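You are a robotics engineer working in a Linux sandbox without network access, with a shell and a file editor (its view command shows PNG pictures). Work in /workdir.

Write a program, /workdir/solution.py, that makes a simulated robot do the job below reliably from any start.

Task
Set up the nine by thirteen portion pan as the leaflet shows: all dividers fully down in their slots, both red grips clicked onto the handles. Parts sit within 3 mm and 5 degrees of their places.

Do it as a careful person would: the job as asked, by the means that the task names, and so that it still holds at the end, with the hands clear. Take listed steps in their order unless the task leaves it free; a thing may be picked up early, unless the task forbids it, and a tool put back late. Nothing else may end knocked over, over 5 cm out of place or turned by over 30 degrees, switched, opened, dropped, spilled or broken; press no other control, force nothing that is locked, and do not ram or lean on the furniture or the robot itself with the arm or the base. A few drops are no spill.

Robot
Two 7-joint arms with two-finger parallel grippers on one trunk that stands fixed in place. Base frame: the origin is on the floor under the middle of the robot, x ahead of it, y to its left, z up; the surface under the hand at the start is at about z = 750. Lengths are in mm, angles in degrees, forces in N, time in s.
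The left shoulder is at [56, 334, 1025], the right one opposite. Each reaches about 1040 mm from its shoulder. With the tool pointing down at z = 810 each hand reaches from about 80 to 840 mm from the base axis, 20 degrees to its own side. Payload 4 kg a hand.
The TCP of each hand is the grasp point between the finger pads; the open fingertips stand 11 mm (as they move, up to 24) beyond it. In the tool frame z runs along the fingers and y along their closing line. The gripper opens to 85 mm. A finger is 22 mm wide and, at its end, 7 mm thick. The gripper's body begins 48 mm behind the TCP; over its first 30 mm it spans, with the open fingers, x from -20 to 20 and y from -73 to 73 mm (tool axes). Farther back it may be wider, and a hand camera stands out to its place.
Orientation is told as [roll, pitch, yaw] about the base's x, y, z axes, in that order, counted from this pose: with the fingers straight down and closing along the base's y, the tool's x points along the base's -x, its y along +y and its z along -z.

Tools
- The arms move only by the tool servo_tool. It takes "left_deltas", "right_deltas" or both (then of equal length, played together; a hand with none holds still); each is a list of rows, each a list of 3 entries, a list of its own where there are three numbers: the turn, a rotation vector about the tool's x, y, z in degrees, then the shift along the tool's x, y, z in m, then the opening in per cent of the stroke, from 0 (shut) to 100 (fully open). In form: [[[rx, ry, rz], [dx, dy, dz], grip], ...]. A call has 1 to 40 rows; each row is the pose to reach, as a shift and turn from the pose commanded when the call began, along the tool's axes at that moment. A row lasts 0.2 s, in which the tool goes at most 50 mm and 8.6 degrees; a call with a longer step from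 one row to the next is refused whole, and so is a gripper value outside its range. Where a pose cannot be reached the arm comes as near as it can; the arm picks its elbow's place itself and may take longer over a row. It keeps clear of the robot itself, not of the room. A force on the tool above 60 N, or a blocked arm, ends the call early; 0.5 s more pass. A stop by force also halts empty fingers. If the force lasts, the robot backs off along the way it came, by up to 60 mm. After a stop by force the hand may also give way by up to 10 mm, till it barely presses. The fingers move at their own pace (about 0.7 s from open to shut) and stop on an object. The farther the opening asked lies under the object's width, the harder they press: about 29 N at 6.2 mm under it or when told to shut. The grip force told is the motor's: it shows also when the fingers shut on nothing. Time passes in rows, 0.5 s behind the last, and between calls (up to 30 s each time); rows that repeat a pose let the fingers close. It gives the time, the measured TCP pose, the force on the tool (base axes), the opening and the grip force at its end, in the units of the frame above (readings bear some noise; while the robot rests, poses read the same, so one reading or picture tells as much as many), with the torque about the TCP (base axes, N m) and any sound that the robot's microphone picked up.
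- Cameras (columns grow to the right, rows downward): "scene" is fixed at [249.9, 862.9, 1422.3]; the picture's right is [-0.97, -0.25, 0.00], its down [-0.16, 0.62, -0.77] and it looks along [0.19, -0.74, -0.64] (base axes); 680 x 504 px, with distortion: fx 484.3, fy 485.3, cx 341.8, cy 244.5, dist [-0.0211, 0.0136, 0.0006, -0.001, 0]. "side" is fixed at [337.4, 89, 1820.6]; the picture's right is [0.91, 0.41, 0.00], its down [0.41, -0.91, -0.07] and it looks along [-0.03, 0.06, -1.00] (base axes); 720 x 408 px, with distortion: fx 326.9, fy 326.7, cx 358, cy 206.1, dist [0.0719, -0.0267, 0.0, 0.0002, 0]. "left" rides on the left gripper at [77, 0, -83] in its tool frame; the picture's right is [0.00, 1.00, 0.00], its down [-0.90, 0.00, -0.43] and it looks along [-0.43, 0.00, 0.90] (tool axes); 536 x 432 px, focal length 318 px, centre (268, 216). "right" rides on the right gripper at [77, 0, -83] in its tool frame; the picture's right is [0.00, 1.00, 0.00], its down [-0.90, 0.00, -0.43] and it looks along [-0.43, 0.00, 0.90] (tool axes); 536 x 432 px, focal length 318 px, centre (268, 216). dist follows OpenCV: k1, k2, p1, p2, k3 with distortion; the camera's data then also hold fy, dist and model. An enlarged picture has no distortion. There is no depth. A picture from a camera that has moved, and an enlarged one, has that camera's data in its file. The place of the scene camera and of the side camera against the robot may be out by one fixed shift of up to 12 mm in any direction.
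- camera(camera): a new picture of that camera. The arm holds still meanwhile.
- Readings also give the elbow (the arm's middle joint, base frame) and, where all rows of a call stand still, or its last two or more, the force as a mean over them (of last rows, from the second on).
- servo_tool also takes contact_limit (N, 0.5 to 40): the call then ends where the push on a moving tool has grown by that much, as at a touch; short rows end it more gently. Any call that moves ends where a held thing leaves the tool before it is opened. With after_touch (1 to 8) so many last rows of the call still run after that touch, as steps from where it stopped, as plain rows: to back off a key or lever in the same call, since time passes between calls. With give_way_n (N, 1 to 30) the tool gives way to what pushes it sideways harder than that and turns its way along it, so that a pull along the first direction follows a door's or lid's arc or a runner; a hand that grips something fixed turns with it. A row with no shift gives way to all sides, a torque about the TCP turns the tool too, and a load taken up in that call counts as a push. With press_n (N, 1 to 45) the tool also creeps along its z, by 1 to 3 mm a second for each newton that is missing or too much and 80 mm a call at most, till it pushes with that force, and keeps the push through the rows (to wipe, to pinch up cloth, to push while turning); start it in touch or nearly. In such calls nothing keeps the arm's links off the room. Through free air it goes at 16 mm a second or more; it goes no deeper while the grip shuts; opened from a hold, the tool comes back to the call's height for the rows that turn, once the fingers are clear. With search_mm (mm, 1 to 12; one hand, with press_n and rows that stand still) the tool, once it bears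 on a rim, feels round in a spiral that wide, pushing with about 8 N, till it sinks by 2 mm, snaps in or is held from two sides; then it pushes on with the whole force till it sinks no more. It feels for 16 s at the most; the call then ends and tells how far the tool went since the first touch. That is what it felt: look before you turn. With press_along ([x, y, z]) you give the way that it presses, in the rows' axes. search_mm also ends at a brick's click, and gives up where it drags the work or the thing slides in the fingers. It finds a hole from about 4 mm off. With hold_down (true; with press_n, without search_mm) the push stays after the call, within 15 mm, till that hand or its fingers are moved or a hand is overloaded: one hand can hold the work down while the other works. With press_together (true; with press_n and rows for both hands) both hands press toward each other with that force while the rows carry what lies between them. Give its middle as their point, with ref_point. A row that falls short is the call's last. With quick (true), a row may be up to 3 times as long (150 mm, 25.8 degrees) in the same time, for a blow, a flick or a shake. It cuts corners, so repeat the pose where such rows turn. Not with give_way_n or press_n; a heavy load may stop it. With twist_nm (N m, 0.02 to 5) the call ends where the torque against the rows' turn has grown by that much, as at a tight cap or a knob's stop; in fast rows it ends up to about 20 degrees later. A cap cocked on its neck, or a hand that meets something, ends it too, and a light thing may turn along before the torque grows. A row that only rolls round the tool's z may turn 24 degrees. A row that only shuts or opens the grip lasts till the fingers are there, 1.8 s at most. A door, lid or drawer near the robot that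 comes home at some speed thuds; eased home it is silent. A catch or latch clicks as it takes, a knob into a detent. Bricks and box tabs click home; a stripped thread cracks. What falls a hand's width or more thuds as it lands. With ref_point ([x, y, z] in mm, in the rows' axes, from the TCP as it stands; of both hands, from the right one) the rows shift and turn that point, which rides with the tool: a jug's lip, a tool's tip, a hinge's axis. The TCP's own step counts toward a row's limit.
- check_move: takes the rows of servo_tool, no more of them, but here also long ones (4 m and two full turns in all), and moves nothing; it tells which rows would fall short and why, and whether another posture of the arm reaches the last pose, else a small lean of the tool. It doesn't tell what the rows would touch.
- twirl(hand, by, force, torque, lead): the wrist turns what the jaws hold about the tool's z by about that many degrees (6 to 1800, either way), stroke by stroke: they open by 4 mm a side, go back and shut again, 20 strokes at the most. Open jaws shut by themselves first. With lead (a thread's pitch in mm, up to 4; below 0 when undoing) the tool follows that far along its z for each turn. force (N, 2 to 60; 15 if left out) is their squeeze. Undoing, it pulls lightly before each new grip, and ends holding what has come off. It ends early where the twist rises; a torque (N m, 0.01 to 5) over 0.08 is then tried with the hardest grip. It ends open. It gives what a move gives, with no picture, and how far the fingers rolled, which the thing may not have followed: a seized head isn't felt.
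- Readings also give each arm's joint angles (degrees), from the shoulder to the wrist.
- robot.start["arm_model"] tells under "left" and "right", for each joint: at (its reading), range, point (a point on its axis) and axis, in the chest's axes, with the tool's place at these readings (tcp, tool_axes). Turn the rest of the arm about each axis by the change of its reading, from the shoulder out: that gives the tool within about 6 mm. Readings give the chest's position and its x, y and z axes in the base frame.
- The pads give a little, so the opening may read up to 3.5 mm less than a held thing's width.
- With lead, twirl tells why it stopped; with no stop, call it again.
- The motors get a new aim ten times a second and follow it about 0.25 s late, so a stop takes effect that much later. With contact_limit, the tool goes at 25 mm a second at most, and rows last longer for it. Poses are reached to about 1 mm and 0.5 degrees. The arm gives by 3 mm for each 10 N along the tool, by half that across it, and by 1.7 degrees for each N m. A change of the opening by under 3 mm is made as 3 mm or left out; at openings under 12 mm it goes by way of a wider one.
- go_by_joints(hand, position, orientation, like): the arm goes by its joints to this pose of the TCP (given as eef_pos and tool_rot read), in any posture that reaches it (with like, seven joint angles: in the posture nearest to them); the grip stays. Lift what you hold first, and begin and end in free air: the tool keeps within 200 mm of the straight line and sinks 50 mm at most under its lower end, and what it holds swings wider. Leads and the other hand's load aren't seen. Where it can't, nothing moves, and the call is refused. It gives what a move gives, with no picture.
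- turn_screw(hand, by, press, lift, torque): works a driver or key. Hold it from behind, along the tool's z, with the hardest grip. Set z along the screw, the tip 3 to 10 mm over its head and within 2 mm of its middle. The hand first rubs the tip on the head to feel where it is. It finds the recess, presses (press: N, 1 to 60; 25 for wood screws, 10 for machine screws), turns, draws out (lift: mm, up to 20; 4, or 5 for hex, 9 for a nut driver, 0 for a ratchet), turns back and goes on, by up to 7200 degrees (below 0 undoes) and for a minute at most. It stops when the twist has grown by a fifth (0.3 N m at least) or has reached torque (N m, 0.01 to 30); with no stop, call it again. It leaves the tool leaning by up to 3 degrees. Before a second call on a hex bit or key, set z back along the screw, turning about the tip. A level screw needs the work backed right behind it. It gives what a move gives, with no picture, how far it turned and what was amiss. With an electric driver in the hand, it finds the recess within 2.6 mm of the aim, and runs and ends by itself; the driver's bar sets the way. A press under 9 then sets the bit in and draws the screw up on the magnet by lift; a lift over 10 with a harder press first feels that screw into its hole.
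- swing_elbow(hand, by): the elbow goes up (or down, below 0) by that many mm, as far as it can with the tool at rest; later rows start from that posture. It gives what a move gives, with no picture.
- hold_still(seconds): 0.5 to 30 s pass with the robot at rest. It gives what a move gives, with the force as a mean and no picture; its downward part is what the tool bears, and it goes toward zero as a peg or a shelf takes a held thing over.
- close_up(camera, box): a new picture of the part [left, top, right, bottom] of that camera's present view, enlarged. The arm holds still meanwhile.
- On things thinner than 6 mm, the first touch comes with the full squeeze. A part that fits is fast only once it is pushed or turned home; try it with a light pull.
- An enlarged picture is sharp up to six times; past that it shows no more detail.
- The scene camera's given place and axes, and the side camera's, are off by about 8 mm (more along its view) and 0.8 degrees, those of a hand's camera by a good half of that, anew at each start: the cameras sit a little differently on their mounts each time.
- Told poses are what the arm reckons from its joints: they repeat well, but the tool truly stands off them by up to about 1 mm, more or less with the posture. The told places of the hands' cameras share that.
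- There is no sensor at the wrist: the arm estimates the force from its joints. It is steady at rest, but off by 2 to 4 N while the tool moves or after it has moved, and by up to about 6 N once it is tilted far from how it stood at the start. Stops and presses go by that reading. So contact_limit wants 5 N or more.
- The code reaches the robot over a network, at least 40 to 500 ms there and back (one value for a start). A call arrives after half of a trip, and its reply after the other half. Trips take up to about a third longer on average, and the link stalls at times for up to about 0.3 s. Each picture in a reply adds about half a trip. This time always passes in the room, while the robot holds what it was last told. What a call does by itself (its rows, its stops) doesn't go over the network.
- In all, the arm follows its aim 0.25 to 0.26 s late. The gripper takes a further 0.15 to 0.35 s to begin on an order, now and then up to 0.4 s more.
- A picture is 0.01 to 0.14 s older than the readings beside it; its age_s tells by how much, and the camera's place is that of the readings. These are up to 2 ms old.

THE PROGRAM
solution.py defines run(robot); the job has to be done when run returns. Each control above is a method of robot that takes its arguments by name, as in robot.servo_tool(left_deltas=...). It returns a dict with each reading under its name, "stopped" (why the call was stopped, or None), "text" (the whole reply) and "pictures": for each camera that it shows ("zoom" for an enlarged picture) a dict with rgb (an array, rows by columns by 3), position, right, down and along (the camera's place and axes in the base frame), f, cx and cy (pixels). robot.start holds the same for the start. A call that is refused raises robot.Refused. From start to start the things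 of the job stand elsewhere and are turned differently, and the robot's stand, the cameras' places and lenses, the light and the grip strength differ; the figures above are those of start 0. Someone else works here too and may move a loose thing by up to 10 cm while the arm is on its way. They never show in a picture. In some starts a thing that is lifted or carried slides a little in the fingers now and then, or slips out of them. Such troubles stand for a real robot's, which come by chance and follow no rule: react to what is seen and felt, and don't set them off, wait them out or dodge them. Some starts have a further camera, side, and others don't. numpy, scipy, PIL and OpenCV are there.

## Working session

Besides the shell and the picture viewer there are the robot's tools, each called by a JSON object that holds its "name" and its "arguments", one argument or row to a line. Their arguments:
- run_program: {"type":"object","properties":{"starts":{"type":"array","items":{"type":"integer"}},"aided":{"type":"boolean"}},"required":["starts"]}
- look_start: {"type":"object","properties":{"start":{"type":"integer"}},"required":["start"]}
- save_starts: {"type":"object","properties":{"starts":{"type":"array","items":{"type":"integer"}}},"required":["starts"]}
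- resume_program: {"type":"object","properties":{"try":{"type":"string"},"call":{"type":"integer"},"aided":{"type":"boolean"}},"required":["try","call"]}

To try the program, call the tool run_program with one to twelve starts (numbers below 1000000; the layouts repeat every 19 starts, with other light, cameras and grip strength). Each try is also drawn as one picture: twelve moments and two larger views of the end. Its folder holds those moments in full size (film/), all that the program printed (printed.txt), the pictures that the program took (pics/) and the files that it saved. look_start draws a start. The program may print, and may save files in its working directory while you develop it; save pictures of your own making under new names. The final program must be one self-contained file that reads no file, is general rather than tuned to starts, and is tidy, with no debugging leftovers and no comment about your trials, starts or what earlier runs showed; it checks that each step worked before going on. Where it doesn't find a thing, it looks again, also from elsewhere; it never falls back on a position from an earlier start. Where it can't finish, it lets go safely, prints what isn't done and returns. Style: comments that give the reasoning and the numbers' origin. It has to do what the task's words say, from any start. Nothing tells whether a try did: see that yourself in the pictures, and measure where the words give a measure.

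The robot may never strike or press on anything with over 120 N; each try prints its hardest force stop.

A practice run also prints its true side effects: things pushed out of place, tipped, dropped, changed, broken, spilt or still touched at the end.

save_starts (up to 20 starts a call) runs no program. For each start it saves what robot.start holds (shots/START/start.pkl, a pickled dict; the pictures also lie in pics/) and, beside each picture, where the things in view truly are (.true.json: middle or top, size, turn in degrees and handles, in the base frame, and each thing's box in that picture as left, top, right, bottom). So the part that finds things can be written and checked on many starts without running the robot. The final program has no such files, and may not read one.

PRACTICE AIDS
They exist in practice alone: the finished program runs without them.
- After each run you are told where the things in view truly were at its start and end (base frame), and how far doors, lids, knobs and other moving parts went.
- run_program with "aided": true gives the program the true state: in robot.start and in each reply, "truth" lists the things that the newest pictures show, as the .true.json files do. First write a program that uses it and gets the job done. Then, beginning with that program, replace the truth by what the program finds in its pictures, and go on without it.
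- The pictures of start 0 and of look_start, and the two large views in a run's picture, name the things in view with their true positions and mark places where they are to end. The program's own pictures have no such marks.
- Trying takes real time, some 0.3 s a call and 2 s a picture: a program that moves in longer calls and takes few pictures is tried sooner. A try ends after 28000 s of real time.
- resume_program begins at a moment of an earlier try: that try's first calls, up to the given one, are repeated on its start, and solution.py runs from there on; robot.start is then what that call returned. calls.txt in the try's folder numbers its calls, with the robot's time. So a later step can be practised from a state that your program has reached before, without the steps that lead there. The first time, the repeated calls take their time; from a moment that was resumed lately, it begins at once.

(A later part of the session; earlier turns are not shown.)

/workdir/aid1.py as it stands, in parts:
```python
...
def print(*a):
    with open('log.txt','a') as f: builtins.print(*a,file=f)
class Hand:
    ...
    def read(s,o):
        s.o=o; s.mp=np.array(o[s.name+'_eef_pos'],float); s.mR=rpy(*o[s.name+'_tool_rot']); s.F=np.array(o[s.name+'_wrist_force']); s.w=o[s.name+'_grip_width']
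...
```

{"name": "run_program", "arguments": {
  "starts": [1,2,3,8,12,13,14,16],
  "aided": true
}}

```text
start 1: the program crashed; ended at 158 s after 93 calls; force stops 0; side effects: pan short1 is still touched; picture: runs/005_start1/film.png
truly, at the start (base frame, mm): portion pan middle [604.0, 19.0, 789.0], turned -90.0 degrees; long divider middle [554.0, 352.0, 793.0], turned 0.0 degrees; long divider middle [554.0, 312.0, 793.0], turned 0.0 degrees; long divider middle [554.0, 272.0, 793.0], turned 0.0 degrees; short divider middle [496.0, -231.0, 793.0], turned 0.0 degrees; short divider middle [496.0, -261.0, 793.0], turned 0.0 degrees; short divider middle [496.0, -291.0, 793.0], turned 0.0 degrees; short divider middle [496.0, -321.0, 793.0], turned 0.0 degrees; short divider middle [496.0, -351.0, 793.0], turned 0.0 degrees; short divider middle [496.0, -381.0, 793.0], turned 0.0 degrees; silicone grip middle [386.0, 35.0, 771.0], turned 167.0 degrees; silicone grip middle [419.0, -88.0, 771.0], turned 0.0 degrees; short divider holder middle [496.0, -306.0, 773.0], turned -90.0 degrees; beech pastry board middle [554.0, -3.0, 756.0], turned -90.0 degrees; long divider holder middle [554.0, 312.0, 773.0], turned -90.0 degrees
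truly, at the end (base frame, mm): portion pan middle [604.0, 19.0, 789.0], turned -90.0 degrees; long divider middle [546.0, 23.0, 816.0], turned -90.0 degrees; long divider middle [561.0, 52.0, 795.0], turned -77.0 degrees; long divider middle [662.0, 19.0, 789.0], turned -90.0 degrees; short divider middle [604.0, 137.0, 838.0], turned 0.0 degrees; short divider middle [496.0, -261.0, 793.0], turned 0.0 degrees; short divider middle [496.0, -291.0, 793.0], turned 0.0 degrees; short divider middle [496.0, -321.0, 793.0], turned 0.0 degrees; short divider middle [496.0, -351.0, 793.0], turned 0.0 degrees; short divider middle [496.0, -381.0, 793.0], turned 0.0 degrees; silicone grip middle [386.0, 35.0, 771.0], turned 167.0 degrees; silicone grip middle [419.0, -88.0, 771.0], turned 0.0 degrees; beech pastry board middle [554.0, -3.0, 756.0], turned -90.0 degrees; long divider holder middle [554.0, 312.0, 773.0], turned -90.0 degrees; pan leaflet middle [874.0, -46.0, 883.0], turned -92.0 degrees
Traceback (most recent call last):
  File "solution.py", line 85, in run
    divider(h,shorts[k],slot,180+a,180+a,28.6,'short divider')
    ~~~~~~~^^^^^^^^^^^^^^^^^^^^^^^^^^^^^^^^^^^^^^^^^^^^^^^^^^^
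  File "solution.py", line 77, in divider
    h.move(B-UP*5,step=1,contact_limit=10,tag='seat',contact=True)
    ~~~~~~^^^^^^^^^^^^^^^^^^^^^^^^^^^^^^^^^^^^^^^^^^^^^^^^^^^^^^^^
  File "solution.py", line 24, in move
    o = s.r.servo_tool(**{s.name+'_deltas': rows}, **kw); s.read(o); s.g=g
Refused: the rows must be a list of 1 to 40 entries

start 2: the program ran to its end; ended at 335 s after 232 calls; force stops 0; side effects: none; picture: runs/005_start2/film.png
truly, at the start (base frame, mm): portion pan middle [492.0, 10.0, 789.0], turned -90.0 degrees; long divider middle [443.0, 343.0, 793.0], turned 0.0 degrees; long divider middle [443.0, 303.0, 793.0], turned 0.0 degrees; long divider middle [443.0, 263.0, 793.0], turned 0.0 degrees; short divider middle [384.0, -240.0, 793.0], turned 0.0 degrees; short divider middle [383.0, -270.0, 793.0], turned 0.0 degrees; short divider middle [383.0, -300.0, 793.0], turned 0.0 degrees; short divider middle [383.0, -330.0, 793.0], turned 0.0 degrees; short divider middle [383.0, -360.0, 793.0], turned 0.0 degrees; short divider middle [383.0, -390.0, 793.0], turned 0.0 degrees; silicone grip middle [288.0, 75.0, 771.0], turned 24.0 degrees; silicone grip middle [295.0, -31.0, 771.0], turned -100.0 degrees; short divider holder middle [383.0, -315.0, 773.0], turned -90.0 degrees; beech pastry board middle [442.0, -12.0, 756.0], turned -90.0 degrees; long divider holder middle [443.0, 303.0, 773.0], turned -90.0 degrees; pan leaflet middle [747.0, -22.0, 883.0], turned -90.0 degrees
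truly, at the end (base frame, mm): portion pan middle [492.0, 10.0, 789.0], turned -90.0 degrees; long divider middle [435.0, 10.0, 789.0], turned -90.0 degrees; long divider middle [470.0, 10.0, 789.0], turned -82.0 degrees; long divider middle [549.0, 10.0, 789.0], turned -90.0 degrees; short divider middle [493.0, 127.0, 809.0], turned 0.0 degrees; short divider middle [493.0, 80.0, 810.0], turned 0.0 degrees; short divider middle [493.0, 34.0, 810.0], turned 0.0 degrees; short divider middle [383.0, -328.0, 793.0], turned 0.0 degrees; short divider middle [493.0, -60.0, 811.0], turned 0.0 degrees; short divider middle [492.0, -107.0, 812.0], turned 0.0 degrees; silicone grip middle [493.0, 210.0, 812.0], turned 90.0 degrees; silicone grip middle [492.0, -190.0, 812.0], turned -90.0 degrees; beech pastry board middle [442.0, -12.0, 756.0], turned -90.0 degrees; short divider holder middle [383.0, -315.0, 773.0], turned -90.0 degrees; pan leaflet middle [747.0, -22.0, 883.0], turned -90.0 degrees; long divider holder middle [443.0, 303.0, 773.0], turned -90.0 degrees

start 3: the program ran to its end; ended at 384 s after 231 calls; force stops 0; side effects: none; picture: runs/005_start3/film.png
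truly, at the start (base frame, mm): portion pan middle [450.0, 94.0, 789.0], turned -90.0 degrees; long divider middle [400.0, 427.0, 793.0], turned 0.0 degrees; long divider middle [400.0, 387.0, 793.0], turned 0.0 degrees; long divider middle [400.0, 347.0, 793.0], turned 0.0 degrees; short divider middle [342.0, -156.0, 793.0], turned 0.0 degrees; short divider middle [342.0, -186.0, 793.0], turned 0.0 degrees; short divider middle [342.0, -216.0, 793.0], turned 0.0 degrees; short divider middle [342.0, -246.0, 793.0], turned 0.0 degrees; short divider middle [342.0, -276.0, 793.0], turned 0.0 degrees; short divider middle [343.0, -306.0, 793.0], turned 0.0 degrees; silicone grip middle [240.0, 180.0, 771.0], turned 140.0 degrees; silicone grip middle [253.0, 5.0, 771.0], turned 137.0 degrees; pan leaflet middle [744.0, 179.0, 883.0], turned -85.0 degrees; beech pastry board middle [400.0, 72.0, 756.0], turned -90.0 degrees; short divider holder middle [342.0, -231.0, 773.0], turned -90.0 degrees; long divider holder middle [400.0, 387.0, 773.0], turned -90.0 degrees
truly, at the end (base frame, mm): portion pan middle [450.0, 94.0, 789.0], turned -90.0 degrees; long divider middle [394.0, 94.0, 789.0], turned -90.0 degrees; long divider middle [451.0, 94.0, 789.0], turned -90.0 degrees; long divider middle [508.0, 94.0, 789.0], turned -90.0 degrees; short divider middle [451.0, 213.0, 789.0], turned 0.0 degrees; short divider middle [342.0, -187.0, 793.0], turned 0.0 degrees; short divider middle [451.0, 118.0, 789.0], turned 0.0 degrees; short divider middle [342.0, -246.0, 793.0], turned 0.0 degrees; short divider middle [451.0, 24.0, 789.0], turned 0.0 degrees; short divider middle [419.0, -104.0, 763.0], turned 0.0 degrees; silicone grip middle [451.0, -106.0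, 812.0], turned 90.0 degrees; silicone grip middle [450.0, 294.0, 812.0], turned 90.0 degrees; beech pastry board middle [400.0, 72.0, 756.0], turned -90.0 degrees; plastic measure middle [460.0, -584.0, 753.0], turned 178.0 degrees; short divider holder middle [342.0, -231.0, 773.0], turned -90.0 degrees; pan leaflet middle [744.0, 179.0, 883.0], turned -85.0 degrees

start 8: the program ran to its end; ended at 384 s after 229 calls; force stops 0; side effects: none; picture: runs/005_start8/film.png
truly, at the start (base frame, mm): portion pan middle [446.0, 0.0, 789.0], turned -90.0 degrees; long divider middle [396.0, 333.0, 793.0], turned 0.0 degrees; long divider middle [396.0, 293.0, 793.0], turned 0.0 degrees; long divider middle [396.0, 253.0, 793.0], turned 0.0 degrees; short divider middle [338.0, -250.0, 793.0], turned 0.0 degrees; short divider middle [338.0, -280.0, 793.0], turned 0.0 degrees; short divider middle [338.0, -310.0, 793.0], turned 0.0 degrees; short divider middle [338.0, -340.0, 793.0], turned 0.0 degrees; short divider middle [338.0, -370.0, 793.0], turned 0.0 degrees; short divider middle [338.0, -400.0, 793.0], turned 0.0 degrees; silicone grip middle [222.0, 71.0, 771.0], turned -11.0 degrees; silicone grip middle [241.0, -101.0, 771.0], turned -159.0 degrees; pan leaflet middle [726.0, 9.0, 883.0], turned -82.0 degrees; long divider holder middle [396.0, 293.0, 773.0], turned -90.0 degrees; beech pastry board middle [396.0, -22.0, 756.0], turned -90.0 degrees; short divider holder middle [338.0, -325.0, 773.0], turned -90.0 degrees
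truly, at the end (base frame, mm): portion pan middle [446.0, 0.0, 789.0], turned -90.0 degrees; long divider middle [389.0, 0.0, 789.0], turned -90.0 degrees; long divider middle [446.0, 0.0, 789.0], turned -90.0 degrees; long divider middle [503.0, 0.0, 789.0], turned -90.0 degrees; short divider middle [447.0, 118.0, 789.0], turned 0.0 degrees; short divider middle [446.0, 71.0, 789.0], turned 0.0 degrees; short divider middle [446.0, 24.0, 789.0], turned 0.0 degrees; short divider middle [339.0, -342.0, 793.0], turned 0.0 degrees; short divider middle [446.0, -70.0, 789.0], turned 0.0 degrees; short divider middle [445.0, -118.0, 789.0], turned 0.0 degrees; silicone grip middle [446.0, 200.0, 812.0], turned 90.0 degrees; silicone grip middle [446.0, -200.0, 812.0], turned -90.0 degrees; beech pastry board middle [396.0, -22.0, 756.0], turned -90.0 degrees; short divider holder middle [338.0, -325.0, 773.0], turned -90.0 degrees; pan leaflet middle [726.0, 9.0, 883.0], turned -82.0 degrees; long divider holder middle [396.0, 293.0, 773.0], turned -90.0 degrees

start 12: the program crashed; ended at 42 s after 40 calls; force stops 0; side effects: none; picture: runs/005_start12/film.png
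truly, at the start (base frame, mm): portion pan middle [499.0, 212.0, 789.0], turned -90.0 degrees; long divider middle [451.0, 545.0, 793.0], turned 0.0 degrees; long divider middle [451.0, 505.0, 793.0], turned 0.0 degrees; long divider middle [451.0, 465.0, 793.0], turned 0.0 degrees; short divider middle [389.0, -38.0, 793.0], turned 0.0 degrees; short divider middle [389.0, -68.0, 793.0], turned 0.0 degrees; short divider middle [389.0, -98.0, 793.0], turned 0.0 degrees; short divider middle [388.0, -128.0, 793.0], turned 0.0 degrees; short divider middle [388.0, -158.0, 793.0], turned 0.0 degrees; short divider middle [388.0, -188.0, 793.0], turned 0.0 degrees; silicone grip middle [311.0, 333.0, 771.0], turned -59.0 degrees; silicone grip middle [313.0, 106.0, 771.0], turned 0.0 degrees; short divider holder middle [389.0, -113.0, 773.0], turned -90.0 degrees; long divider holder middle [451.0, 505.0, 773.0], turned -90.0 degrees; beech pastry board middle [449.0, 190.0, 756.0], turned -90.0 degrees
truly, at the end (base frame, mm): portion pan middle [499.0, 212.0, 789.0], turned -90.0 degrees; long divider middle [451.0, 545.0, 793.0], turned 0.0 degrees; long divider middle [451.0, 505.0, 793.0], turned 0.0 degrees; long divider middle [451.0, 465.0, 793.0], turned 0.0 degrees; short divider middle [389.0, -38.0, 793.0], turned 0.0 degrees; short divider middle [389.0, -68.0, 793.0], turned 0.0 degrees; short divider middle [389.0, -98.0, 793.0], turned 0.0 degrees; short divider middle [388.0, -128.0, 793.0], turned 0.0 degrees; short divider middle [388.0, -158.0, 793.0], turned 0.0 degrees; short divider middle [388.0, -188.0, 793.0], turned 0.0 degrees; silicone grip middle [311.0, 333.0, 771.0], turned -59.0 degrees; silicone grip middle [313.0, 106.0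, 771.0], turned 0.0 degrees; long divider holder middle [451.0, 505.0, 773.0], turned -90.0 degrees; beech pastry board middle [449.0, 190.0, 756.0], turned -90.0 degrees; plastic measure middle [510.0, -584.0, 753.0], turned 178.0 degrees; pan leaflet middle [769.0, 152.0, 883.0], turned -89.0 degrees
Traceback (most recent call last):
  File "solution.py", line 79, in run
    for k in range(3): divider(L,longs[k],pan+ex*57.25*(1-k),180+a,90+a,0,'long divider')
                       ~~~~~~~^^^^^^^^^^^^^^^^^^^^^^^^^^^^^^^^^^^^^^^^^^^^^^^^^^^^^^^^^^^
  File "solution.py", line 76, in divider
    h.move(B+UP*6,step=4,contact_limit=10,tag='in',contact=True)
    ~~~~~~^^^^^^^^^^^^^^^^^^^^^^^^^^^^^^^^^^^^^^^^^^^^^^^^^^^^^^
  File "solution.py", line 24, in move
    o = s.r.servo_tool(**{s.name+'_deltas': rows}, **kw); s.read(o); s.g=g
Refused: the rows must be a list of 1 to 40 entries

start 13: the program ran to its end; ended at 351 s after 233 calls; force stops 0; side effects: none; picture: runs/005_start13/film.png
truly, at the start (base frame, mm): portion pan middle [645.0, 143.0, 789.0], turned -90.0 degrees; long divider middle [595.0, 476.0, 793.0], turned 0.0 degrees; long divider middle [595.0, 436.0, 793.0], turned 0.0 degrees; long divider middle [595.0, 396.0, 793.0], turned 0.0 degrees; short divider middle [537.0, -107.0, 793.0], turned 0.0 degrees; short divider middle [537.0, -137.0, 793.0], turned 0.0 degrees; short divider middle [537.0, -167.0, 793.0], turned 0.0 degrees; short divider middle [537.0, -197.0, 793.0], turned 0.0 degrees; short divider middle [537.0, -227.0, 793.0], turned 0.0 degrees; short divider middle [537.0, -257.0, 793.0], turned 0.0 degrees; silicone grip middle [472.0, 221.0, 771.0], turned 141.0 degrees; silicone grip middle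 [435.0, 101.0, 771.0], turned 1.0 degrees; short divider holder middle [537.0, -182.0, 773.0], turned -90.0 degrees; long divider holder middle [595.0, 436.0, 773.0], turned -90.0 degrees; beech pastry board middle [595.0, 121.0, 756.0], turned -90.0 degrees
truly, at the end (base frame, mm): portion pan middle [645.0, 143.0, 789.0], turned -90.0 degrees; long divider middle [588.0, 143.0, 789.0], turned -90.0 degrees; long divider middle [645.0, 143.0, 789.0], turned -90.0 degrees; long divider middle [702.0, 143.0, 789.0], turned -90.0 degrees; short divider middle [645.0, 261.0, 789.0], turned 0.0 degrees; short divider middle [645.0, 214.0, 789.0], turned 0.0 degrees; short divider middle [645.0, 167.0, 789.0], turned 0.0 degrees; short divider middle [645.0, 120.0, 789.0], turned 0.0 degrees; short divider middle [645.0, 73.0, 789.0], turned 0.0 degrees; short divider middle [645.0, 26.0, 789.0], turned 0.0 degrees; silicone grip middle [645.0, 343.0, 812.0], turned 90.0 degrees; silicone grip middle [645.0, -57.0, 812.0], turned -90.0 degrees; beech pastry board middle [595.0, 121.0, 756.0], turned -90.0 degrees; pan leaflet middle [928.0, 57.0, 883.0], turned -96.0 degrees; long divider holder middle [595.0, 436.0, 773.0], turned -90.0 degrees; plastic measure middle [660.0, -584.0, 753.0], turned 178.0 degrees

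start 14: the program crashed; ended at 42 s after 40 calls; force stops 0; side effects: none; picture: runs/005_start14/film.png
truly, at the start (base frame, mm): portion pan middle [595.0, 194.0, 789.0], turned -90.0 degrees; long divider middle [543.0, 527.0, 793.0], turned 0.0 degrees; long divider middle [543.0, 487.0, 793.0], turned 0.0 degrees; long divider middle [543.0, 447.0, 793.0], turned 0.0 degrees; short divider middle [490.0, -57.0, 793.0], turned 0.0 degrees; short divider middle [490.0, -87.0, 793.0], turned 0.0 degrees; short divider middle [490.0, -117.0, 793.0], turned 0.0 degrees; short divider middle [490.0, -147.0, 793.0], turned 0.0 degrees; short divider middle [490.0, -177.0, 793.0], turned 0.0 degrees; short divider middle [491.0, -207.0, 793.0], turned 0.0 degrees; silicone grip middle [410.0, 256.0, 771.0], turned 0.0 degrees; silicone grip middle [394.0, 8.0, 771.0], turned 121.0 degrees; long divider holder middle [543.0, 487.0, 773.0], turned -90.0 degrees; short divider holder middle [490.0, -132.0, 773.0], turned -90.0 degrees; beech pastry board middle [546.0, 172.0, 756.0], turned -90.0 degrees
truly, at the end (base frame, mm): portion pan middle [595.0, 194.0, 789.0], turned -90.0 degrees; long divider middle [543.0, 527.0, 793.0], turned 0.0 degrees; long divider middle [543.0, 487.0, 793.0], turned 0.0 degrees; long divider middle [544.0, 447.0, 793.0], turned 0.0 degrees; short divider middle [490.0, -57.0, 793.0], turned 0.0 degrees; short divider middle [490.0, -87.0, 793.0], turned 0.0 degrees; short divider middle [490.0, -117.0, 793.0], turned 0.0 degrees; short divider middle [490.0, -147.0, 793.0], turned 0.0 degrees; short divider middle [490.0, -177.0, 793.0], turned 0.0 degrees; short divider middle [491.0, -207.0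, 793.0], turned 0.0 degrees; silicone grip middle [410.0, 256.0, 771.0], turned 0.0 degrees; silicone grip middle [394.0, 8.0, 771.0], turned 121.0 degrees; long divider holder middle [543.0, 487.0, 773.0], turned -90.0 degrees; beech pastry board middle [546.0, 172.0, 756.0], turned -90.0 degrees; plastic measure middle [610.0, -584.0, 753.0], turned 178.0 degrees; short divider holder middle [490.0, -132.0, 773.0], turned -90.0 degrees
Traceback (most recent call last):
  File "solution.py", line 79, in run
    for k in range(3): divider(L,longs[k],pan+ex*57.25*(1-k),180+a,90+a,0,'long divider')
                       ~~~~~~~^^^^^^^^^^^^^^^^^^^^^^^^^^^^^^^^^^^^^^^^^^^^^^^^^^^^^^^^^^^
  File "solution.py", line 76, in divider
    h.move(B+UP*6,step=4,contact_limit=10,tag='in',contact=True)
    ~~~~~~^^^^^^^^^^^^^^^^^^^^^^^^^^^^^^^^^^^^^^^^^^^^^^^^^^^^^^
  File "solution.py", line 24, in move
    o = s.r.servo_tool(**{s.name+'_deltas': rows}, **kw); s.read(o); s.g=g
Refused: the rows must be a list of 1 to 40 entries

start 16: the program crashed; ended at 131 s after 93 calls; force stops 0; side effects: pan short1 is still touched; picture: runs/005_start16/film.png
truly, at the start (base frame, mm): portion pan middle [645.0, -20.0, 789.0], turned -89.0 degrees; long divider middle [592.0, 313.0, 793.0], turned 1.0 degrees; long divider middle [592.0, 273.0, 793.0], turned 1.0 degrees; long divider middle [593.0, 233.0, 793.0], turned 1.0 degrees; short divider middle [540.0, -271.0, 793.0], turned 1.0 degrees; short divider middle [540.0, -301.0, 793.0], turned 1.0 degrees; short divider middle [541.0, -331.0, 793.0], turned 1.0 degrees; short divider middle [541.0, -361.0, 793.0], turned 1.0 degrees; short divider middle [541.0, -391.0, 793.0], turned 1.0 degrees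; short divider middle [542.0, -421.0, 793.0], turned 1.0 degrees; silicone grip middle [455.0, 75.0, 771.0], turned -123.0 degrees; silicone grip middle [437.0, -85.0, 771.0], turned 152.0 degrees; beech pastry board middle [596.0, -42.0, 756.0], turned -89.0 degrees; long divider holder middle [592.0, 273.0, 773.0], turned -89.0 degrees; short divider holder middle [541.0, -346.0, 773.0], turned -89.0 degrees; pan leaflet middle [924.0, 110.0, 883.0], turned -86.0 degrees
truly, at the end (base frame, mm): portion pan middle [631.0, 227.0, 789.0], turned -74.0 degrees; long divider middle [576.0, 211.0, 789.0], turned -74.0 degrees; long divider middle [661.0, 239.0, 815.0], turned -63.0 degrees; long divider middle [686.0, 242.0, 789.0], turned -74.0 degrees; short divider middle [647.0, 97.0, 852.0], turned -2.0 degrees; short divider middle [540.0, -301.0, 793.0], turned 1.0 degrees; short divider middle [541.0, -331.0, 793.0], turned 1.0 degrees; short divider middle [541.0, -361.0, 793.0], turned 1.0 degrees; short divider middle [541.0, -391.0, 793.0], turned 1.0 degrees; short divider middle [542.0, -421.0, 793.0], turned 1.0 degrees; silicone grip middle [455.0, 75.0, 771.0], turned -123.0 degrees; silicone grip middle [437.0, -85.0, 771.0], turned 152.0 degrees; beech pastry board middle [596.0, -42.0, 756.0], turned -89.0 degrees; pan leaflet middle [924.0, 110.0, 883.0], turned -86.0 degrees; long divider holder middle [530.0, 432.0, 768.0], turned -74.0 degrees
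Traceback (most recent call last):
  File "solution.py", line 85, in run
    divider(h,shorts[k],slot,180+a,180+a,28.6,'short divider')
    ~~~~~~~^^^^^^^^^^^^^^^^^^^^^^^^^^^^^^^^^^^^^^^^^^^^^^^^^^^
  File "solution.py", line 77, in divider
    h.move(B-UP*5,step=1,contact_limit=10,tag='seat',contact=True)
    ~~~~~~^^^^^^^^^^^^^^^^^^^^^^^^^^^^^^^^^^^^^^^^^^^^^^^^^^^^^^^^
  File "solution.py", line 24, in move
    o = s.r.servo_tool(**{s.name+'_deltas': rows}, **kw); s.read(o); s.g=g
Refused: the rows must be a list of 1 to 40 entries
```

```bash
cd /workdir/runs; cat > ../anom.py <<'EOF'
import sys,re
for d in sys.argv[1:]:
    print('#####',d); L=open(d+'/log.txt').read().split('\n'); cur=''; prev=''
    for l in L:
        l=re.sub(' +',' ',l).replace('stopped in row','row').replace('the force on the tool changed by as much as was asked','CL')
        if l.startswith('=='): cur=l; continue
        bad=False
        if ('RESYNC' in l and ' seat ' not in l) or 'heard' in l or ('row' in l and ' seat ' not in l): bad=True
        if 'truth' in l:
            m=re.search(r'off \[(.*)\] yaw (\S+) tilt (\S+)',l); o=[float(x) for x in m.group(1).split()]
            if (max(map(abs,o))>2.5 or float(m.group(3))>0) and not ('grip' in l and abs(abs(o[2])-8.5)<1.6 and max(map(abs,o[:2]))<2.5): bad=True; l=' '.join(prev.split()[:3])+l
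        else: prev=l
        if bad:
            if cur: print(cur); cur=''
            print(l[:270])
EOF
python3 ../anom.py 005_start1 005_start2 005_start3 005_start8 005_start13| cut -c1-260
```

```text
##### 005_start1
== long divider left tilt 0
 93.2 l carry RESYNC [604. 19. 900.] e [-0.4 0. 0. ] [0. 0. 0.2] F [ 0. 0. -0.5] w 0.0 27.9 q [ 15 56 -40 54 33 79 43] row 13 (left hand): the held thing left the tool; the commanded pose is now the measured one ['row 13 (left hand): the held thing left the to
94.6 l above truth long divider off [-34. 35. -52.] yaw -79.0 tilt 92
106.4 l [604. truth long divider off [-43. 33. 6.] yaw -77.0 tilt 92
== long divider left tilt 0
 127.2 l in RESYNC [546.8 19. 820. ] e [-0.4 0.1 19.3] [ 0.6 -0.3 -0.2] F [ 1.2 -0.8 0.7] w 1.9 32.8 q [ 14 53 -39 73 34 65 34] row 11 (left hand): CL; the commanded pose now lies on the row's line, as far along as the tool got ["row 11 (left hand): CL; the co
134.3 l [546.8 truth long divider off [ 0.2 1. 26. ] yaw -90.0 tilt 9
 137.9 l park RESYNC [ 430. 470. 1050.] e [-2.5 2.4 -3.6] [-0.7 -0.1 0.2] F [ 0.9 0.4 -0.9] w 85.2 0.1 q [-40 14 -23 92 5 76 16] 
== short divider right tilt 15
 157.1 r in RESYNC [626.3 136.9 819.2] e [ 0.1 -0.1 41.8] [ 0.4 0.3 -0. ] F [-0.1 -0.2 -0.5] w 1.9 32.9 q [ 34 64 -32 41 41 71 -58] row 6 (right hand): CL; the commanded pose now lies on the row's line, as far along as the tool got ["row 6 (right hand): CL; th
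##### 005_start2
== long divider left tilt 0
 80.9 l in RESYNC [492. 10. 820.] e [ 0.3 -1.9 22.1] [ 0.5 -0. -0.1] F [ 0.4 -3.1 1.5] w 2.0 31.7 q [ 14 50 -42 82 36 62 27] row 10 (left hand): CL; the commanded pose now lies on the row's line, as far along as the tool got ["row 10 (left hand): CL; the comma
88.1 l [491.8 truth long divider off [ 0. 1. 24.] yaw -90.0 tilt 9
== long divider left tilt 0
 91.3 l hover RESYNC [443. 343. 928.] e [ 1.2 2.4 -1.9] [-0.6 -0.3 -0.2] F [ 1.7 -0.7 -0.2] w 85.3 0.1 q [-23 21 -27 108 11 54 -8] 
98.2 l lift truth long divider off [0. 0. 0.] yaw 0.0 tilt 1
== short divider right tilt 0
 132.7 r in RESYNC [520.9 127.8 820. ] e [ 0.1 0. 11.7] [0.1 0.4 0. ] F [ 0.6 -0.4 1.1] w 2.0 32.3 q [ 29 65 -46 51 41 77 -64] row 13 (right hand): CL; the commanded pose now lies on the row's line, as far along as the tool got ["row 13 (right hand): CL; the c
139.7 r [521. truth short divider off [ 0.7 0.1 20. ] yaw 0.0 tilt 3
== short divider right tilt 0
154.3 r above truth short divider off [ 0.8 0.3 -2. ] yaw 0.0 tilt 3
 157.3 r in RESYNC [520.8 80.7 820. ] e [-0.5 -0.1 15.5] [ 0.1 -0.1 0. ] F [-1.4 0.5 0.3] w 2.0 31.1 q [ 23 60 -46 62 41 72 -65] row 12 (right hand): CL; the commanded pose now lies on the row's line, as far along as the tool got ["row 12 (right hand): CL; the
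164.0 r [520.1 truth short divider off [ 0.8 0.3 21. ] yaw 0.0 tilt 4
== short divider right tilt 0
 180.7 r in RESYNC [520.7 33.5 820. ] e [-0.3 -0. 14.4] [-0.2 0.1 0. ] F [ 0. -0.4 0.2] w 2.0 31.5 q [ 18 57 -45 70 40 68 -64] row 13 (right hand): CL; the commanded pose now lies on the row's line, as far along as the tool got ["row 13 (right hand): CL; the c
186.9 r [520.3 truth short divider off [ 0.9 0.4 21. ] yaw 0.0 tilt 3
== short divider right tilt 0
 196.0 r lift RESYNC [ 411.6 -330.1 898. ] e [ -0.8 0.4 -19.7] [-0.1 0. -0.1] F [ 0.4 -0.6 -1. ] w 0.0 30.8 q [-40 31 -56 117 34 50 -35] row 5 (right hand): the held thing left the tool; the commanded pose is now the measured one ['row 5 (right hand): the held
196.0 r lift truth short divider off [ 0. 2. -80.] yaw 0.0 tilt 6
200.4 r above truth short divider off [ 1.1 47.6 -37. ] yaw 0.0 tilt 3
210.4 r [520.5 truth short divider off [ 1.1 47.6 21. ] yaw 0.0 tilt 3
== short divider right tilt 0
 227.3 r in RESYNC [520.4 -60.8 820. ] e [ 0.1 0.4 15.6] [ 0.1 0.1 -0.1] F [ 0. -0.5 1.3] w 2.0 31.4 q [ 7 51 -43 84 37 61 -58] row 12 (right hand): CL; the commanded pose now lies on the row's line, as far along as the tool got ["row 12 (right hand): CL; the 
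233.4 r [520.6 truth short divider off [ 1.2 0.7 22. ] yaw 0.0 tilt 1
== short divider right tilt 0
 249.9 r in RESYNC [ 520.3 -107.9 820. ] e [ 0.3 0.4 15. ] [-0.2 -0.2 0. ] F [0.4 0.9 1. ] w 2.0 31.6 q [ 2 48 -42 89 36 58 -55] row 12 (right hand): CL; the commanded pose now lies on the row's line, as far along as the tool got ["row 12 (right hand): CL; the
256.3 r [ truth short divider off [ 0.3 0.9 23. ] yaw 0.0 tilt 1
281.3 l above truth silicone grip off [ 0.6 1. 10.5] yaw 90.0 tilt 1
 291.7 l press [492.4 210. 818. ] e [ 0.2 -0.4 8.8] [ 0.3 -0. 0.1] F [-3.9 -0.9 20.2] w 20.0 38.0 q [ 1 37 -22 103 19 44 -33] ['heard: snap']
 324.5 r press [ 491.6 -190. 818. ] e [-0.1 -0.2 9.5] [-0. -0.3 -0.1] F [-4.7 -1. 20.8] w 20.0 38.2 q [-10 44 -45 102 39 51 -53] ['heard: snap']
##### 005_start3
== short divider right tilt 0
 169.3 r lift RESYNC [ 370.6 -186. 898. ] e [ -0.1 0.7 -26. ] [ 0.3 -0.1 -0.1] F [-0.6 0.5 -1.1] w 0.0 30.5 q [-22 39 -70 119 46 55 -72] row 5 (right hand): the held thing left the tool; the commanded pose is now the measured one ['row 5 (right hand): the held
169.3 r lift truth short divider off [ 0. -1. -80.] yaw 0.0 tilt 3
174.3 r above truth short divider off [ 0.1 48.3 -58. ] yaw 0.0 tilt 0
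185.3 r [478.5 truth short divider off [ 0.1 48.3 0. ] yaw 0.0 tilt 0
== short divider right tilt 0
201.3 r above truth short divider off [ 1. 0.4 -2. ] yaw 0.0 tilt 2
== short divider right tilt 0
 223.7 r lift RESYNC [ 370.6 -246. 898. ] e [ 0.5 -0.1 -30.3] [ 0.1 0.1 -0.2] F [-1.5 1.4 -1. ] w 0.0 31.0 q [-33 37 -70 123 46 53 -64] row 4 (right hand): the held thing left the tool; the commanded pose is now the measured one ['row 4 (right hand): the held 
223.7 r lift truth short divider off [ 0. 0. -80.] yaw 0.0 tilt 0
228.7 r above truth short divider off [ 1. 47.6 -58. ] yaw 0.0 tilt 0
241.0 r [478.6 truth short divider off [ 1. 47.6 0. ] yaw 0.0 tilt 0
== short divider right tilt 0
 281.8 r carry RESYNC [478.7 -23.8 900. ] e [-10.3 -25.9 -0.4] [-0.4 -0.1 -0.2] F [-1.6 -0.4 -0.3] w 0.0 30.0 q [ 2 48 -60 88 43 70 -69] row 11 (right hand): the held thing left the tool; the commanded pose is now the measured one ['row 11 (right hand): the he
283.3 r above truth short divider off [ 0.9 47.9 -58. ] yaw 0.0 tilt 0
294.8 r [478.7 truth short divider off [ 0.9 47.9 0. ] yaw 0.0 tilt 0
 336.0 l press [449.8 294. 818. ] e [2.6 0.2 9.5] [ 0. 0. -0.3] F [-6.5 -3.5 21.4] w 19.9 37.8 q [-16 34 -30 113 26 40 -30] ['heard: snap']
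 370.6 r press [ 450.2 -106. 821. ] e [0.4 0.2 8.3] [ 0. -0.1 0. ] F [-2.9 -1.9 17.5] w 19.9 38.1 q [ -1 46 -50 102 43 54 -68] ['heard: snap']
##### 005_start8
== short divider right tilt 0
148.5 r above truth short divider off [ 1.1 0.1 -6. ] yaw 0.0 tilt 4
== short divider right tilt 0
 227.3 r lift RESYNC [ 366.6 -340. 898. ] e [ -0.4 0.5 -19.2] [-0.4 -0.2 -0.1] F [-0.3 -0.8 -0.5] w 0.0 19.4 q [-50 29 -65 125 37 48 -39] row 5 (right hand): the held thing left the tool; the commanded pose is now the measured one ['row 5 (right hand): the hel
227.3 r lift truth short divider off [ 1. -2. -80.] yaw 0.0 tilt 6
232.3 r above truth short divider off [ -0. 46.6 -58. ] yaw 0.0 tilt 0
243.4 r [474.6 truth short divider off [-0. 46.6 0. ] yaw 0.0 tilt 0
== short divider right tilt 0
328.1 l above truth silicone grip off [0.2 1. 6.5] yaw 90.0 tilt 0
 336.2 l press [445.8 200. 824. ] e [-0.8 -0.4 6.7] [-0.2 -0.1 -0.3] F [-4.7 -2.4 16.5] w 20.0 23.1 q [ 2 33 -24 111 20 40 -37] ['heard: snap']
 371.0 r press [ 446.2 -200. 821. ] e [ 0.4 -0. 7.6] [-0.2 -0.1 -0.2] F [-3.1 -2.5 18.9] w 20.0 23.3 q [-10 38 -42 110 36 45 -53] ['heard: snap']
##### 005_start13
== short divider right tilt 5
 306.1 l press [644.8 343. 818. ] e [ 0.1 0.1 10.9] [ 0. -0.1 0.3] F [-6.1 2.5 18.9] w 20.0 35.8 q [-14 52 -25 72 22 61 -14] ['heard: snap']
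 340.7 r press [645.2 -57. 815. ] e [ 0.1 0.4 14. ] [-0.1 -0.2 0.2] F [-3.3 -6. 19.6] w 20.0 35.6 q [ 25 57 0 54 0 68 -25] ['heard: snap']
```

```bash
cd /workdir/runs; f(){ sed 's/  */ /g' | cut -c1-${1:-200}; }; tail -9 005_start12/log.txt | f 330; echo; grep -A18 "== long" 005_start2/log.txt | sed -n 21,40p | f 170; echo; grep -n "" 005_start16/log.txt | sed -n 19,62p | grep -v truth | f 260
```

```text
 35.2 l pre [451. 465. 858.] e [-0.6 -0.1 -0.7] [-0.1 0. -0.2] F [-1.1 -1. 1.1] w 16.5 0.0 q [ 28 73 103 112 -71 96 -162] 
 37.0 l down RESYNC [451. 465. 818.] e [ 0. 0.8 22.2] [-0.1 0. -0.2] F [-1.7 0.3 1.3] w 16.5 0.1 q [ 27 75 102 113 -73 95 -161] stopped in row 3 (left hand): the force on the tool changed by as much as was asked; the commanded pose now lies on the row's line, as far along as the tool got ["stopped in row 3 (left hand): the force
 38.1 l shut [451. 465.8 840.2] e [-0.9 -0.7 0. ] [ 0.1 -0. -0. ] F [-1.9 0.8 0.4] w 0.0 16.6 q [ 27 75 102 113 -73 95 -161] 
 truth long divider off [0. 0. 0.] yaw 0.0 tilt 0
 39.6 l lift [451. 465. 898.] e [-0.2 -1.3 0.2] [ 0.1 -0. -0. ] F [-0.5 0. -0.1] w 0.0 15.8 q [ 28 69 107 109 -66 99 -164] 
 truth long divider off [ 0. 0. -80.] yaw 0.0 tilt 0
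 41.1 l carry RESYNC [556.2 211.6 900. ] e [-77.3 182.1 -1.8] [ -0. -1. -14.8] F [-0.6 0. 0.3] w 0.0 16.1 q [ 32 83 121 106 -74 117 -176] 
 41.9 l above RESYNC [556.2 211.6 872. ] e [-76.9 179.9 25.6] [-0.2 -0.1 -0.4] F [0. 0.9 0.8] w 0.0 16.0 q [ 33 83 121 106 -74 117 -175] 
 truth long divider off [-105.2 253.4 -54. ] yaw 0.0 tilt 0

 67.3 l hover [443. 303. 928.] e [0.7 0.2 0.3] [-0. -0.3 -0.3] F [ 0.9 -0.6 -0.4] w 85.3 0.1 q [-15 20 -25 108 10 54 -14] 
 truth long divider off [0. 0. 0.] yaw 0.0 tilt 0
 68.8 l pre [443. 303. 858.] e [0.2 0.1 0.3] [ 0.1 -0.1 -0.2] F [ 0.5 0. -0.4] w 15.7 0.0 q [-13 27 -24 114 16 42 -20] 
 71.0 l down [443. 303. 818.] e [1. 0.2 0.6] [ 0.2 -0.1 -0.3] F [3. 0.1 1.7] w 15.7 0.1 q [-11 32 -20 116 19 35 -22] 
 72.1 l shut [443. 303. 818.] e [1.1 0.1 0.5] [ 0.1 -0.1 -0.2] F [ 3. -0.2 1.7] w 2.0 32.1 q [-11 32 -20 116 19 35 -22] 
 truth long divider off [0. 0. 0.] yaw 0.0 tilt 0
 73.9 l lift [443. 303. 898.] e [1. 0.4 0.7] [ 0.1 -0.1 -0.2] F [ 0.8 -0.3 -2.2] w 2.0 31.9 q [-15 23 -25 110 13 49 -16] 
 truth long divider off [0. 1. 0.] yaw 0.0 tilt 0
 77.2 l carry [492. 10. 900.] e [-0.7 -0.2 -0.7] [-0.1 0.1 -0.1] F [ 1.1 0.4 -0.4] w 2.0 31.7 q [ 13 46 -45 79 33 69 29] 
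 78.3 l above [492. 10. 872.] e [0.2 0.3 0.1] [-0.1 0.1 0. ] F [ 0.1 -0.3 -1.2] w 2.0 31.6 q [ 13 48 -44 81 34 65 28] 
 truth long divider off [0. 2. 0.] yaw -90.0 tilt 0
 80.9 l in RESYNC [492. 10. 820.] e [ 0.3 -1.9 22.1] [ 0.5 -0. -0.1] F [ 0.4 -3.1 1.5] w 2.0 31.7 q [ 14 50 -42 82 36 62 27] stopped in row 10 (left hand): the force on t
 83.9 l seat RESYNC [492. 10. 809.] e [-0.2 -1.7 29. ] [0. 0. 0.] F [ 0.8 -3.3 1.6] w 2.0 31.5 q [ 15 50 -42 82 36 62 27] stopped in row 12 (left hand): the force on the 
 85.1 l open [491.8 8.3 838. ] e [0.6 1.6 0.2] [-0.4 -0.2 -0. ] F [1.7 0.2 0.3] w 15.9 0.2 q [ 14 50 -42 83 36 61 27] 
 86.4 l up [491.8 8.3 938. ] e [-0.2 2.1 0.6] [-0.4 -0.2 -0. ] F [ 1.1 0.2 -1. ] w 15.9 0.0 q [ 13 43 -45 75 30 73 31] 
 88.1 l [491.8 8.3 938. ] e [0. 2.5 0.1] [-0.4 -0.2 -0. ] F [ 0.8 0.1 -0.8] w 85.3 0.1 q [ 13 43 -45 75 30 73 31] 
 truth long divider off [ 0. 1. 24.] yaw -90.0 tilt 9
 truth portion pan off [0. 0. 0.] yaw -90.0 tilt 0
== long divider left tilt 0
 91.3 l hover RESYNC [443. 343. 928.] e [ 1.2 2.4 -1.9] [-0.6 -0.3 -0.2] F [ 1.7 -0.7 -0.2] w 85.3 0.1 q [-23 21 -27 108 11 54 -8] 

19:== long divider left tilt 25
20: 42.7 l hover [582.9 232.9 925.8] e [-0.3 -0.7 -0.1] [-0. 0.1 0. ] F [-0.2 1.9 0.4] w 85.1 0.2 q [ 4 24 -13 107 26 28 -37] 
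22: 44.2 l pre [582.9 232.9 855.8] e [-0.6 -0.4 -0.2] [-0.2 -0.1 0.2] F [1.1 0.3 0.8] w 16.0 0.1 q [ 11 31 -4 112 33 15 -45] 
23: 46.3 l down [582.9 232.9 815.8] e [ 0.3 -0.1 -0.4] [-0.2 -0.1 0.2] F [1.2 0.6 1.5] w 16.0 0.0 q [ 16 36 3 114 34 7 -48] 
24: 47.6 l shut [582.9 232.9 815.8] e [-0.1 0. 0.4] [-0.2 -0.1 0.1] F [1.6 1.3 2.3] w 2.1 26.4 q [ 16 35 3 114 34 7 -48] 
26: 49.5 l lift [582.9 232.9 895.8] e [-0.5 0.1 0. ] [-0.2 -0. 0.2] F [ 1.1 1.9 -0.9] w 2.1 26.1 q [ 6 27 -10 110 30 22 -42] 
28: 52.7 l carry [702.1 -9.2 897.8] e [-0.2 -0.3 -0.4] [-0.1 -0. -0.1] F [-0.1 -0.2 -1.3] w 2.1 26.5 q [ 4 69 -58 39 31 73 56] 
29: 53.8 l above [702.1 -9.2 869.8] e [-0.1 -0.4 0.4] [-0.1 -0.1 0.1] F [ 0.9 -0.7 -1.9] w 2.1 26.6 q [ 3 70 -57 42 31 70 56] 
31: 57.0 l in [702.1 -9.2 817.8] e [-0.3 -0.4 -0.7] [-0.1 -0. 0. ] F [ 0.5 -0.5 -0.1] w 2.1 26.2 q [ 3 73 -55 45 32 64 57] 
32: 59.8 l seat [702.1 -9.2 806.8] e [ 0.1 -0.8 5.7] [-0.2 -0.1 0.1] F [-0.7 0.3 7.6] w 2.1 26.3 q [ 3 74 -55 45 32 64 57] 
33: 61.8 l open [702.1 -9.2 806.8] e [-0. -0.8 5.6] [-0.2 -0.1 0.1] F [ 1. -0.6 0.8] w 16.0 0.0 q [ 3 74 -55 45 32 64 57] 
34: 62.9 l up [702.1 -9.2 906.8] e [-0.2 -0.1 0.7] [-0.2 -0.1 0.1] F [ 1.5 0.4 -0.9] w 16.0 0.1 q [ 4 68 -56 39 29 74 57] 
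35: 64.5 l [702.1 -9.2 906.8] e [-0.6 -0.4 -0.3] [0.1 0.3 0. ] F [ 2. -0.6 -1.4] w 85.1 0.0 q [ 5 68 -56 38 29 75 57] 
38:== long divider left tilt 5
39: 67.7 l hover [589.9 273. 927.9] e [-0. -0.1 0.5] [-0. 0.2 0. ] F [ 0.7 -0.5 -1.8] w 85.1 0.0 q [-11 36 -30 84 21 61 -23] 
41: 69.2 l pre [589.9 273. 857.9] e [-0.3 -0.5 0.5] [0.1 0.2 0.1] F [ 0.6 -0.5 0.5] w 16.0 0.1 q [-10 41 -27 89 24 51 -26] 
42: 71.3 l down [589.9 273. 817.9] e [ 0.1 -0.6 0.8] [0.1 0.2 0.1] F [0.1 0.3 1.8] w 16.0 0.0 q [ -8 44 -24 91 25 46 -27] 
43: 72.4 l shut [589.9 273. 817.9] e [ 0.1 -0.5 0.6] [0.1 0.2 0.1] F [0.2 0.5 1.7] w 2.1 25.4 q [ -8 44 -24 91 25 46 -27] 
45: 74.2 l lift [589.9 273. 897.9] e [-0.4 -0.8 0.7] [-0. 0.3 0. ] F [ 1.6 -1. -1.5] w 2.1 26.0 q [-10 38 -28 86 22 57 -24] 
47: 77.5 l carry [645. -17.9 899.9] e [-0.4 -0.7 0.1] [-0.1 0.1 0.1] F [ 1.6 0.5 -0.6] w 2.1 25.4 q [ 17 63 -45 39 35 84 46] 
48: 78.6 l above [645. -17.9 871.9] e [ 0. -0.1 0.7] [-0. -0. 0.2] F [0. 0.7 0.2] w 2.1 25.6 q [ 16 65 -46 42 37 81 45] 
50: 81.5 l in RESYNC [645. -17.9 819.9] e [ 0.1 0.9 24.3] [-0.1 0.1 0.1] F [1.3 2.7 0.6] w 2.1 26.0 q [ 15 66 -45 44 38 77 44] stopped in row 11 (left hand): the force on the tool changed by as much as was asked; the commanded pose now lies on the row's line, 
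51: 84.1 l seat RESYNC [645. -17.9 808.9] e [ 0.1 0.7 29.1] [-0.2 -0.2 0. ] F [ 2.2 2.8 -0.2] w 2.1 25.0 q [ 15 66 -45 46 38 76 44] stopped in row 10 (left hand): the force on the tool changed by as much as was asked; the commanded pose now lies on the row's l
52: 85.2 l open [645.1 -17.2 838. ] e [-0.2 -1.6 -0.1] [ 0.4 0.1 -0.1] F [ 1.4 1.5 -0.1] w 16.0 0.1 q [ 16 67 -45 44 38 77 44] 
53: 86.4 l up [645.1 -17.2 938. ] e [ 0.2 -1.8 -0.3] [ 0.4 0.1 -0.1] F [1.1 0.3 0. ] w 16.0 0.0 q [ 19 62 -45 33 35 90 48] 
54: 88.1 l [645.1 -17.2 938. ] e [-0.7 -1.8 0. ] [ 0.4 0.1 -0.1] F [ 0.6 -0.1 0. ] w 85.1 0.0 q [ 19 62 -45 33 35 90 48] 
57:== long divider left tilt 0
58: 91.3 l hover [592. 313. 928.] e [ 0.5 -1.1 1.8] [0.1 0.3 0. ] F [ 2.3 -0.1 0.5] w 85.1 0.0 q [-14 39 -29 77 20 69 -17] 
60: 92.9 l pre [592. 313. 858.] e [ 0.6 -1.1 1.8] [ 0.5 0.2 -0.1] F [1.6 0.6 0. ] w 16.0 0.0 q [-14 44 -28 83 23 59 -20] 
61: 95.1 l down [592. 313. 818.] e [ 0.6 -0.9 1.6] [ 0.5 0.2 -0.1] F [ 0.3 -1.1 0. ] w 16.0 0.1 q [-13 47 -26 85 24 54 -21] 
62: 96.2 l shut [592. 313. 818.] e [ 0.5 -0.8 1.5] [ 0.5 0.2 -0.1] F [ 0.6 -1. 0.4] w 2.1 26.2 q [-13 47 -26 85 24 54 -21] 
```

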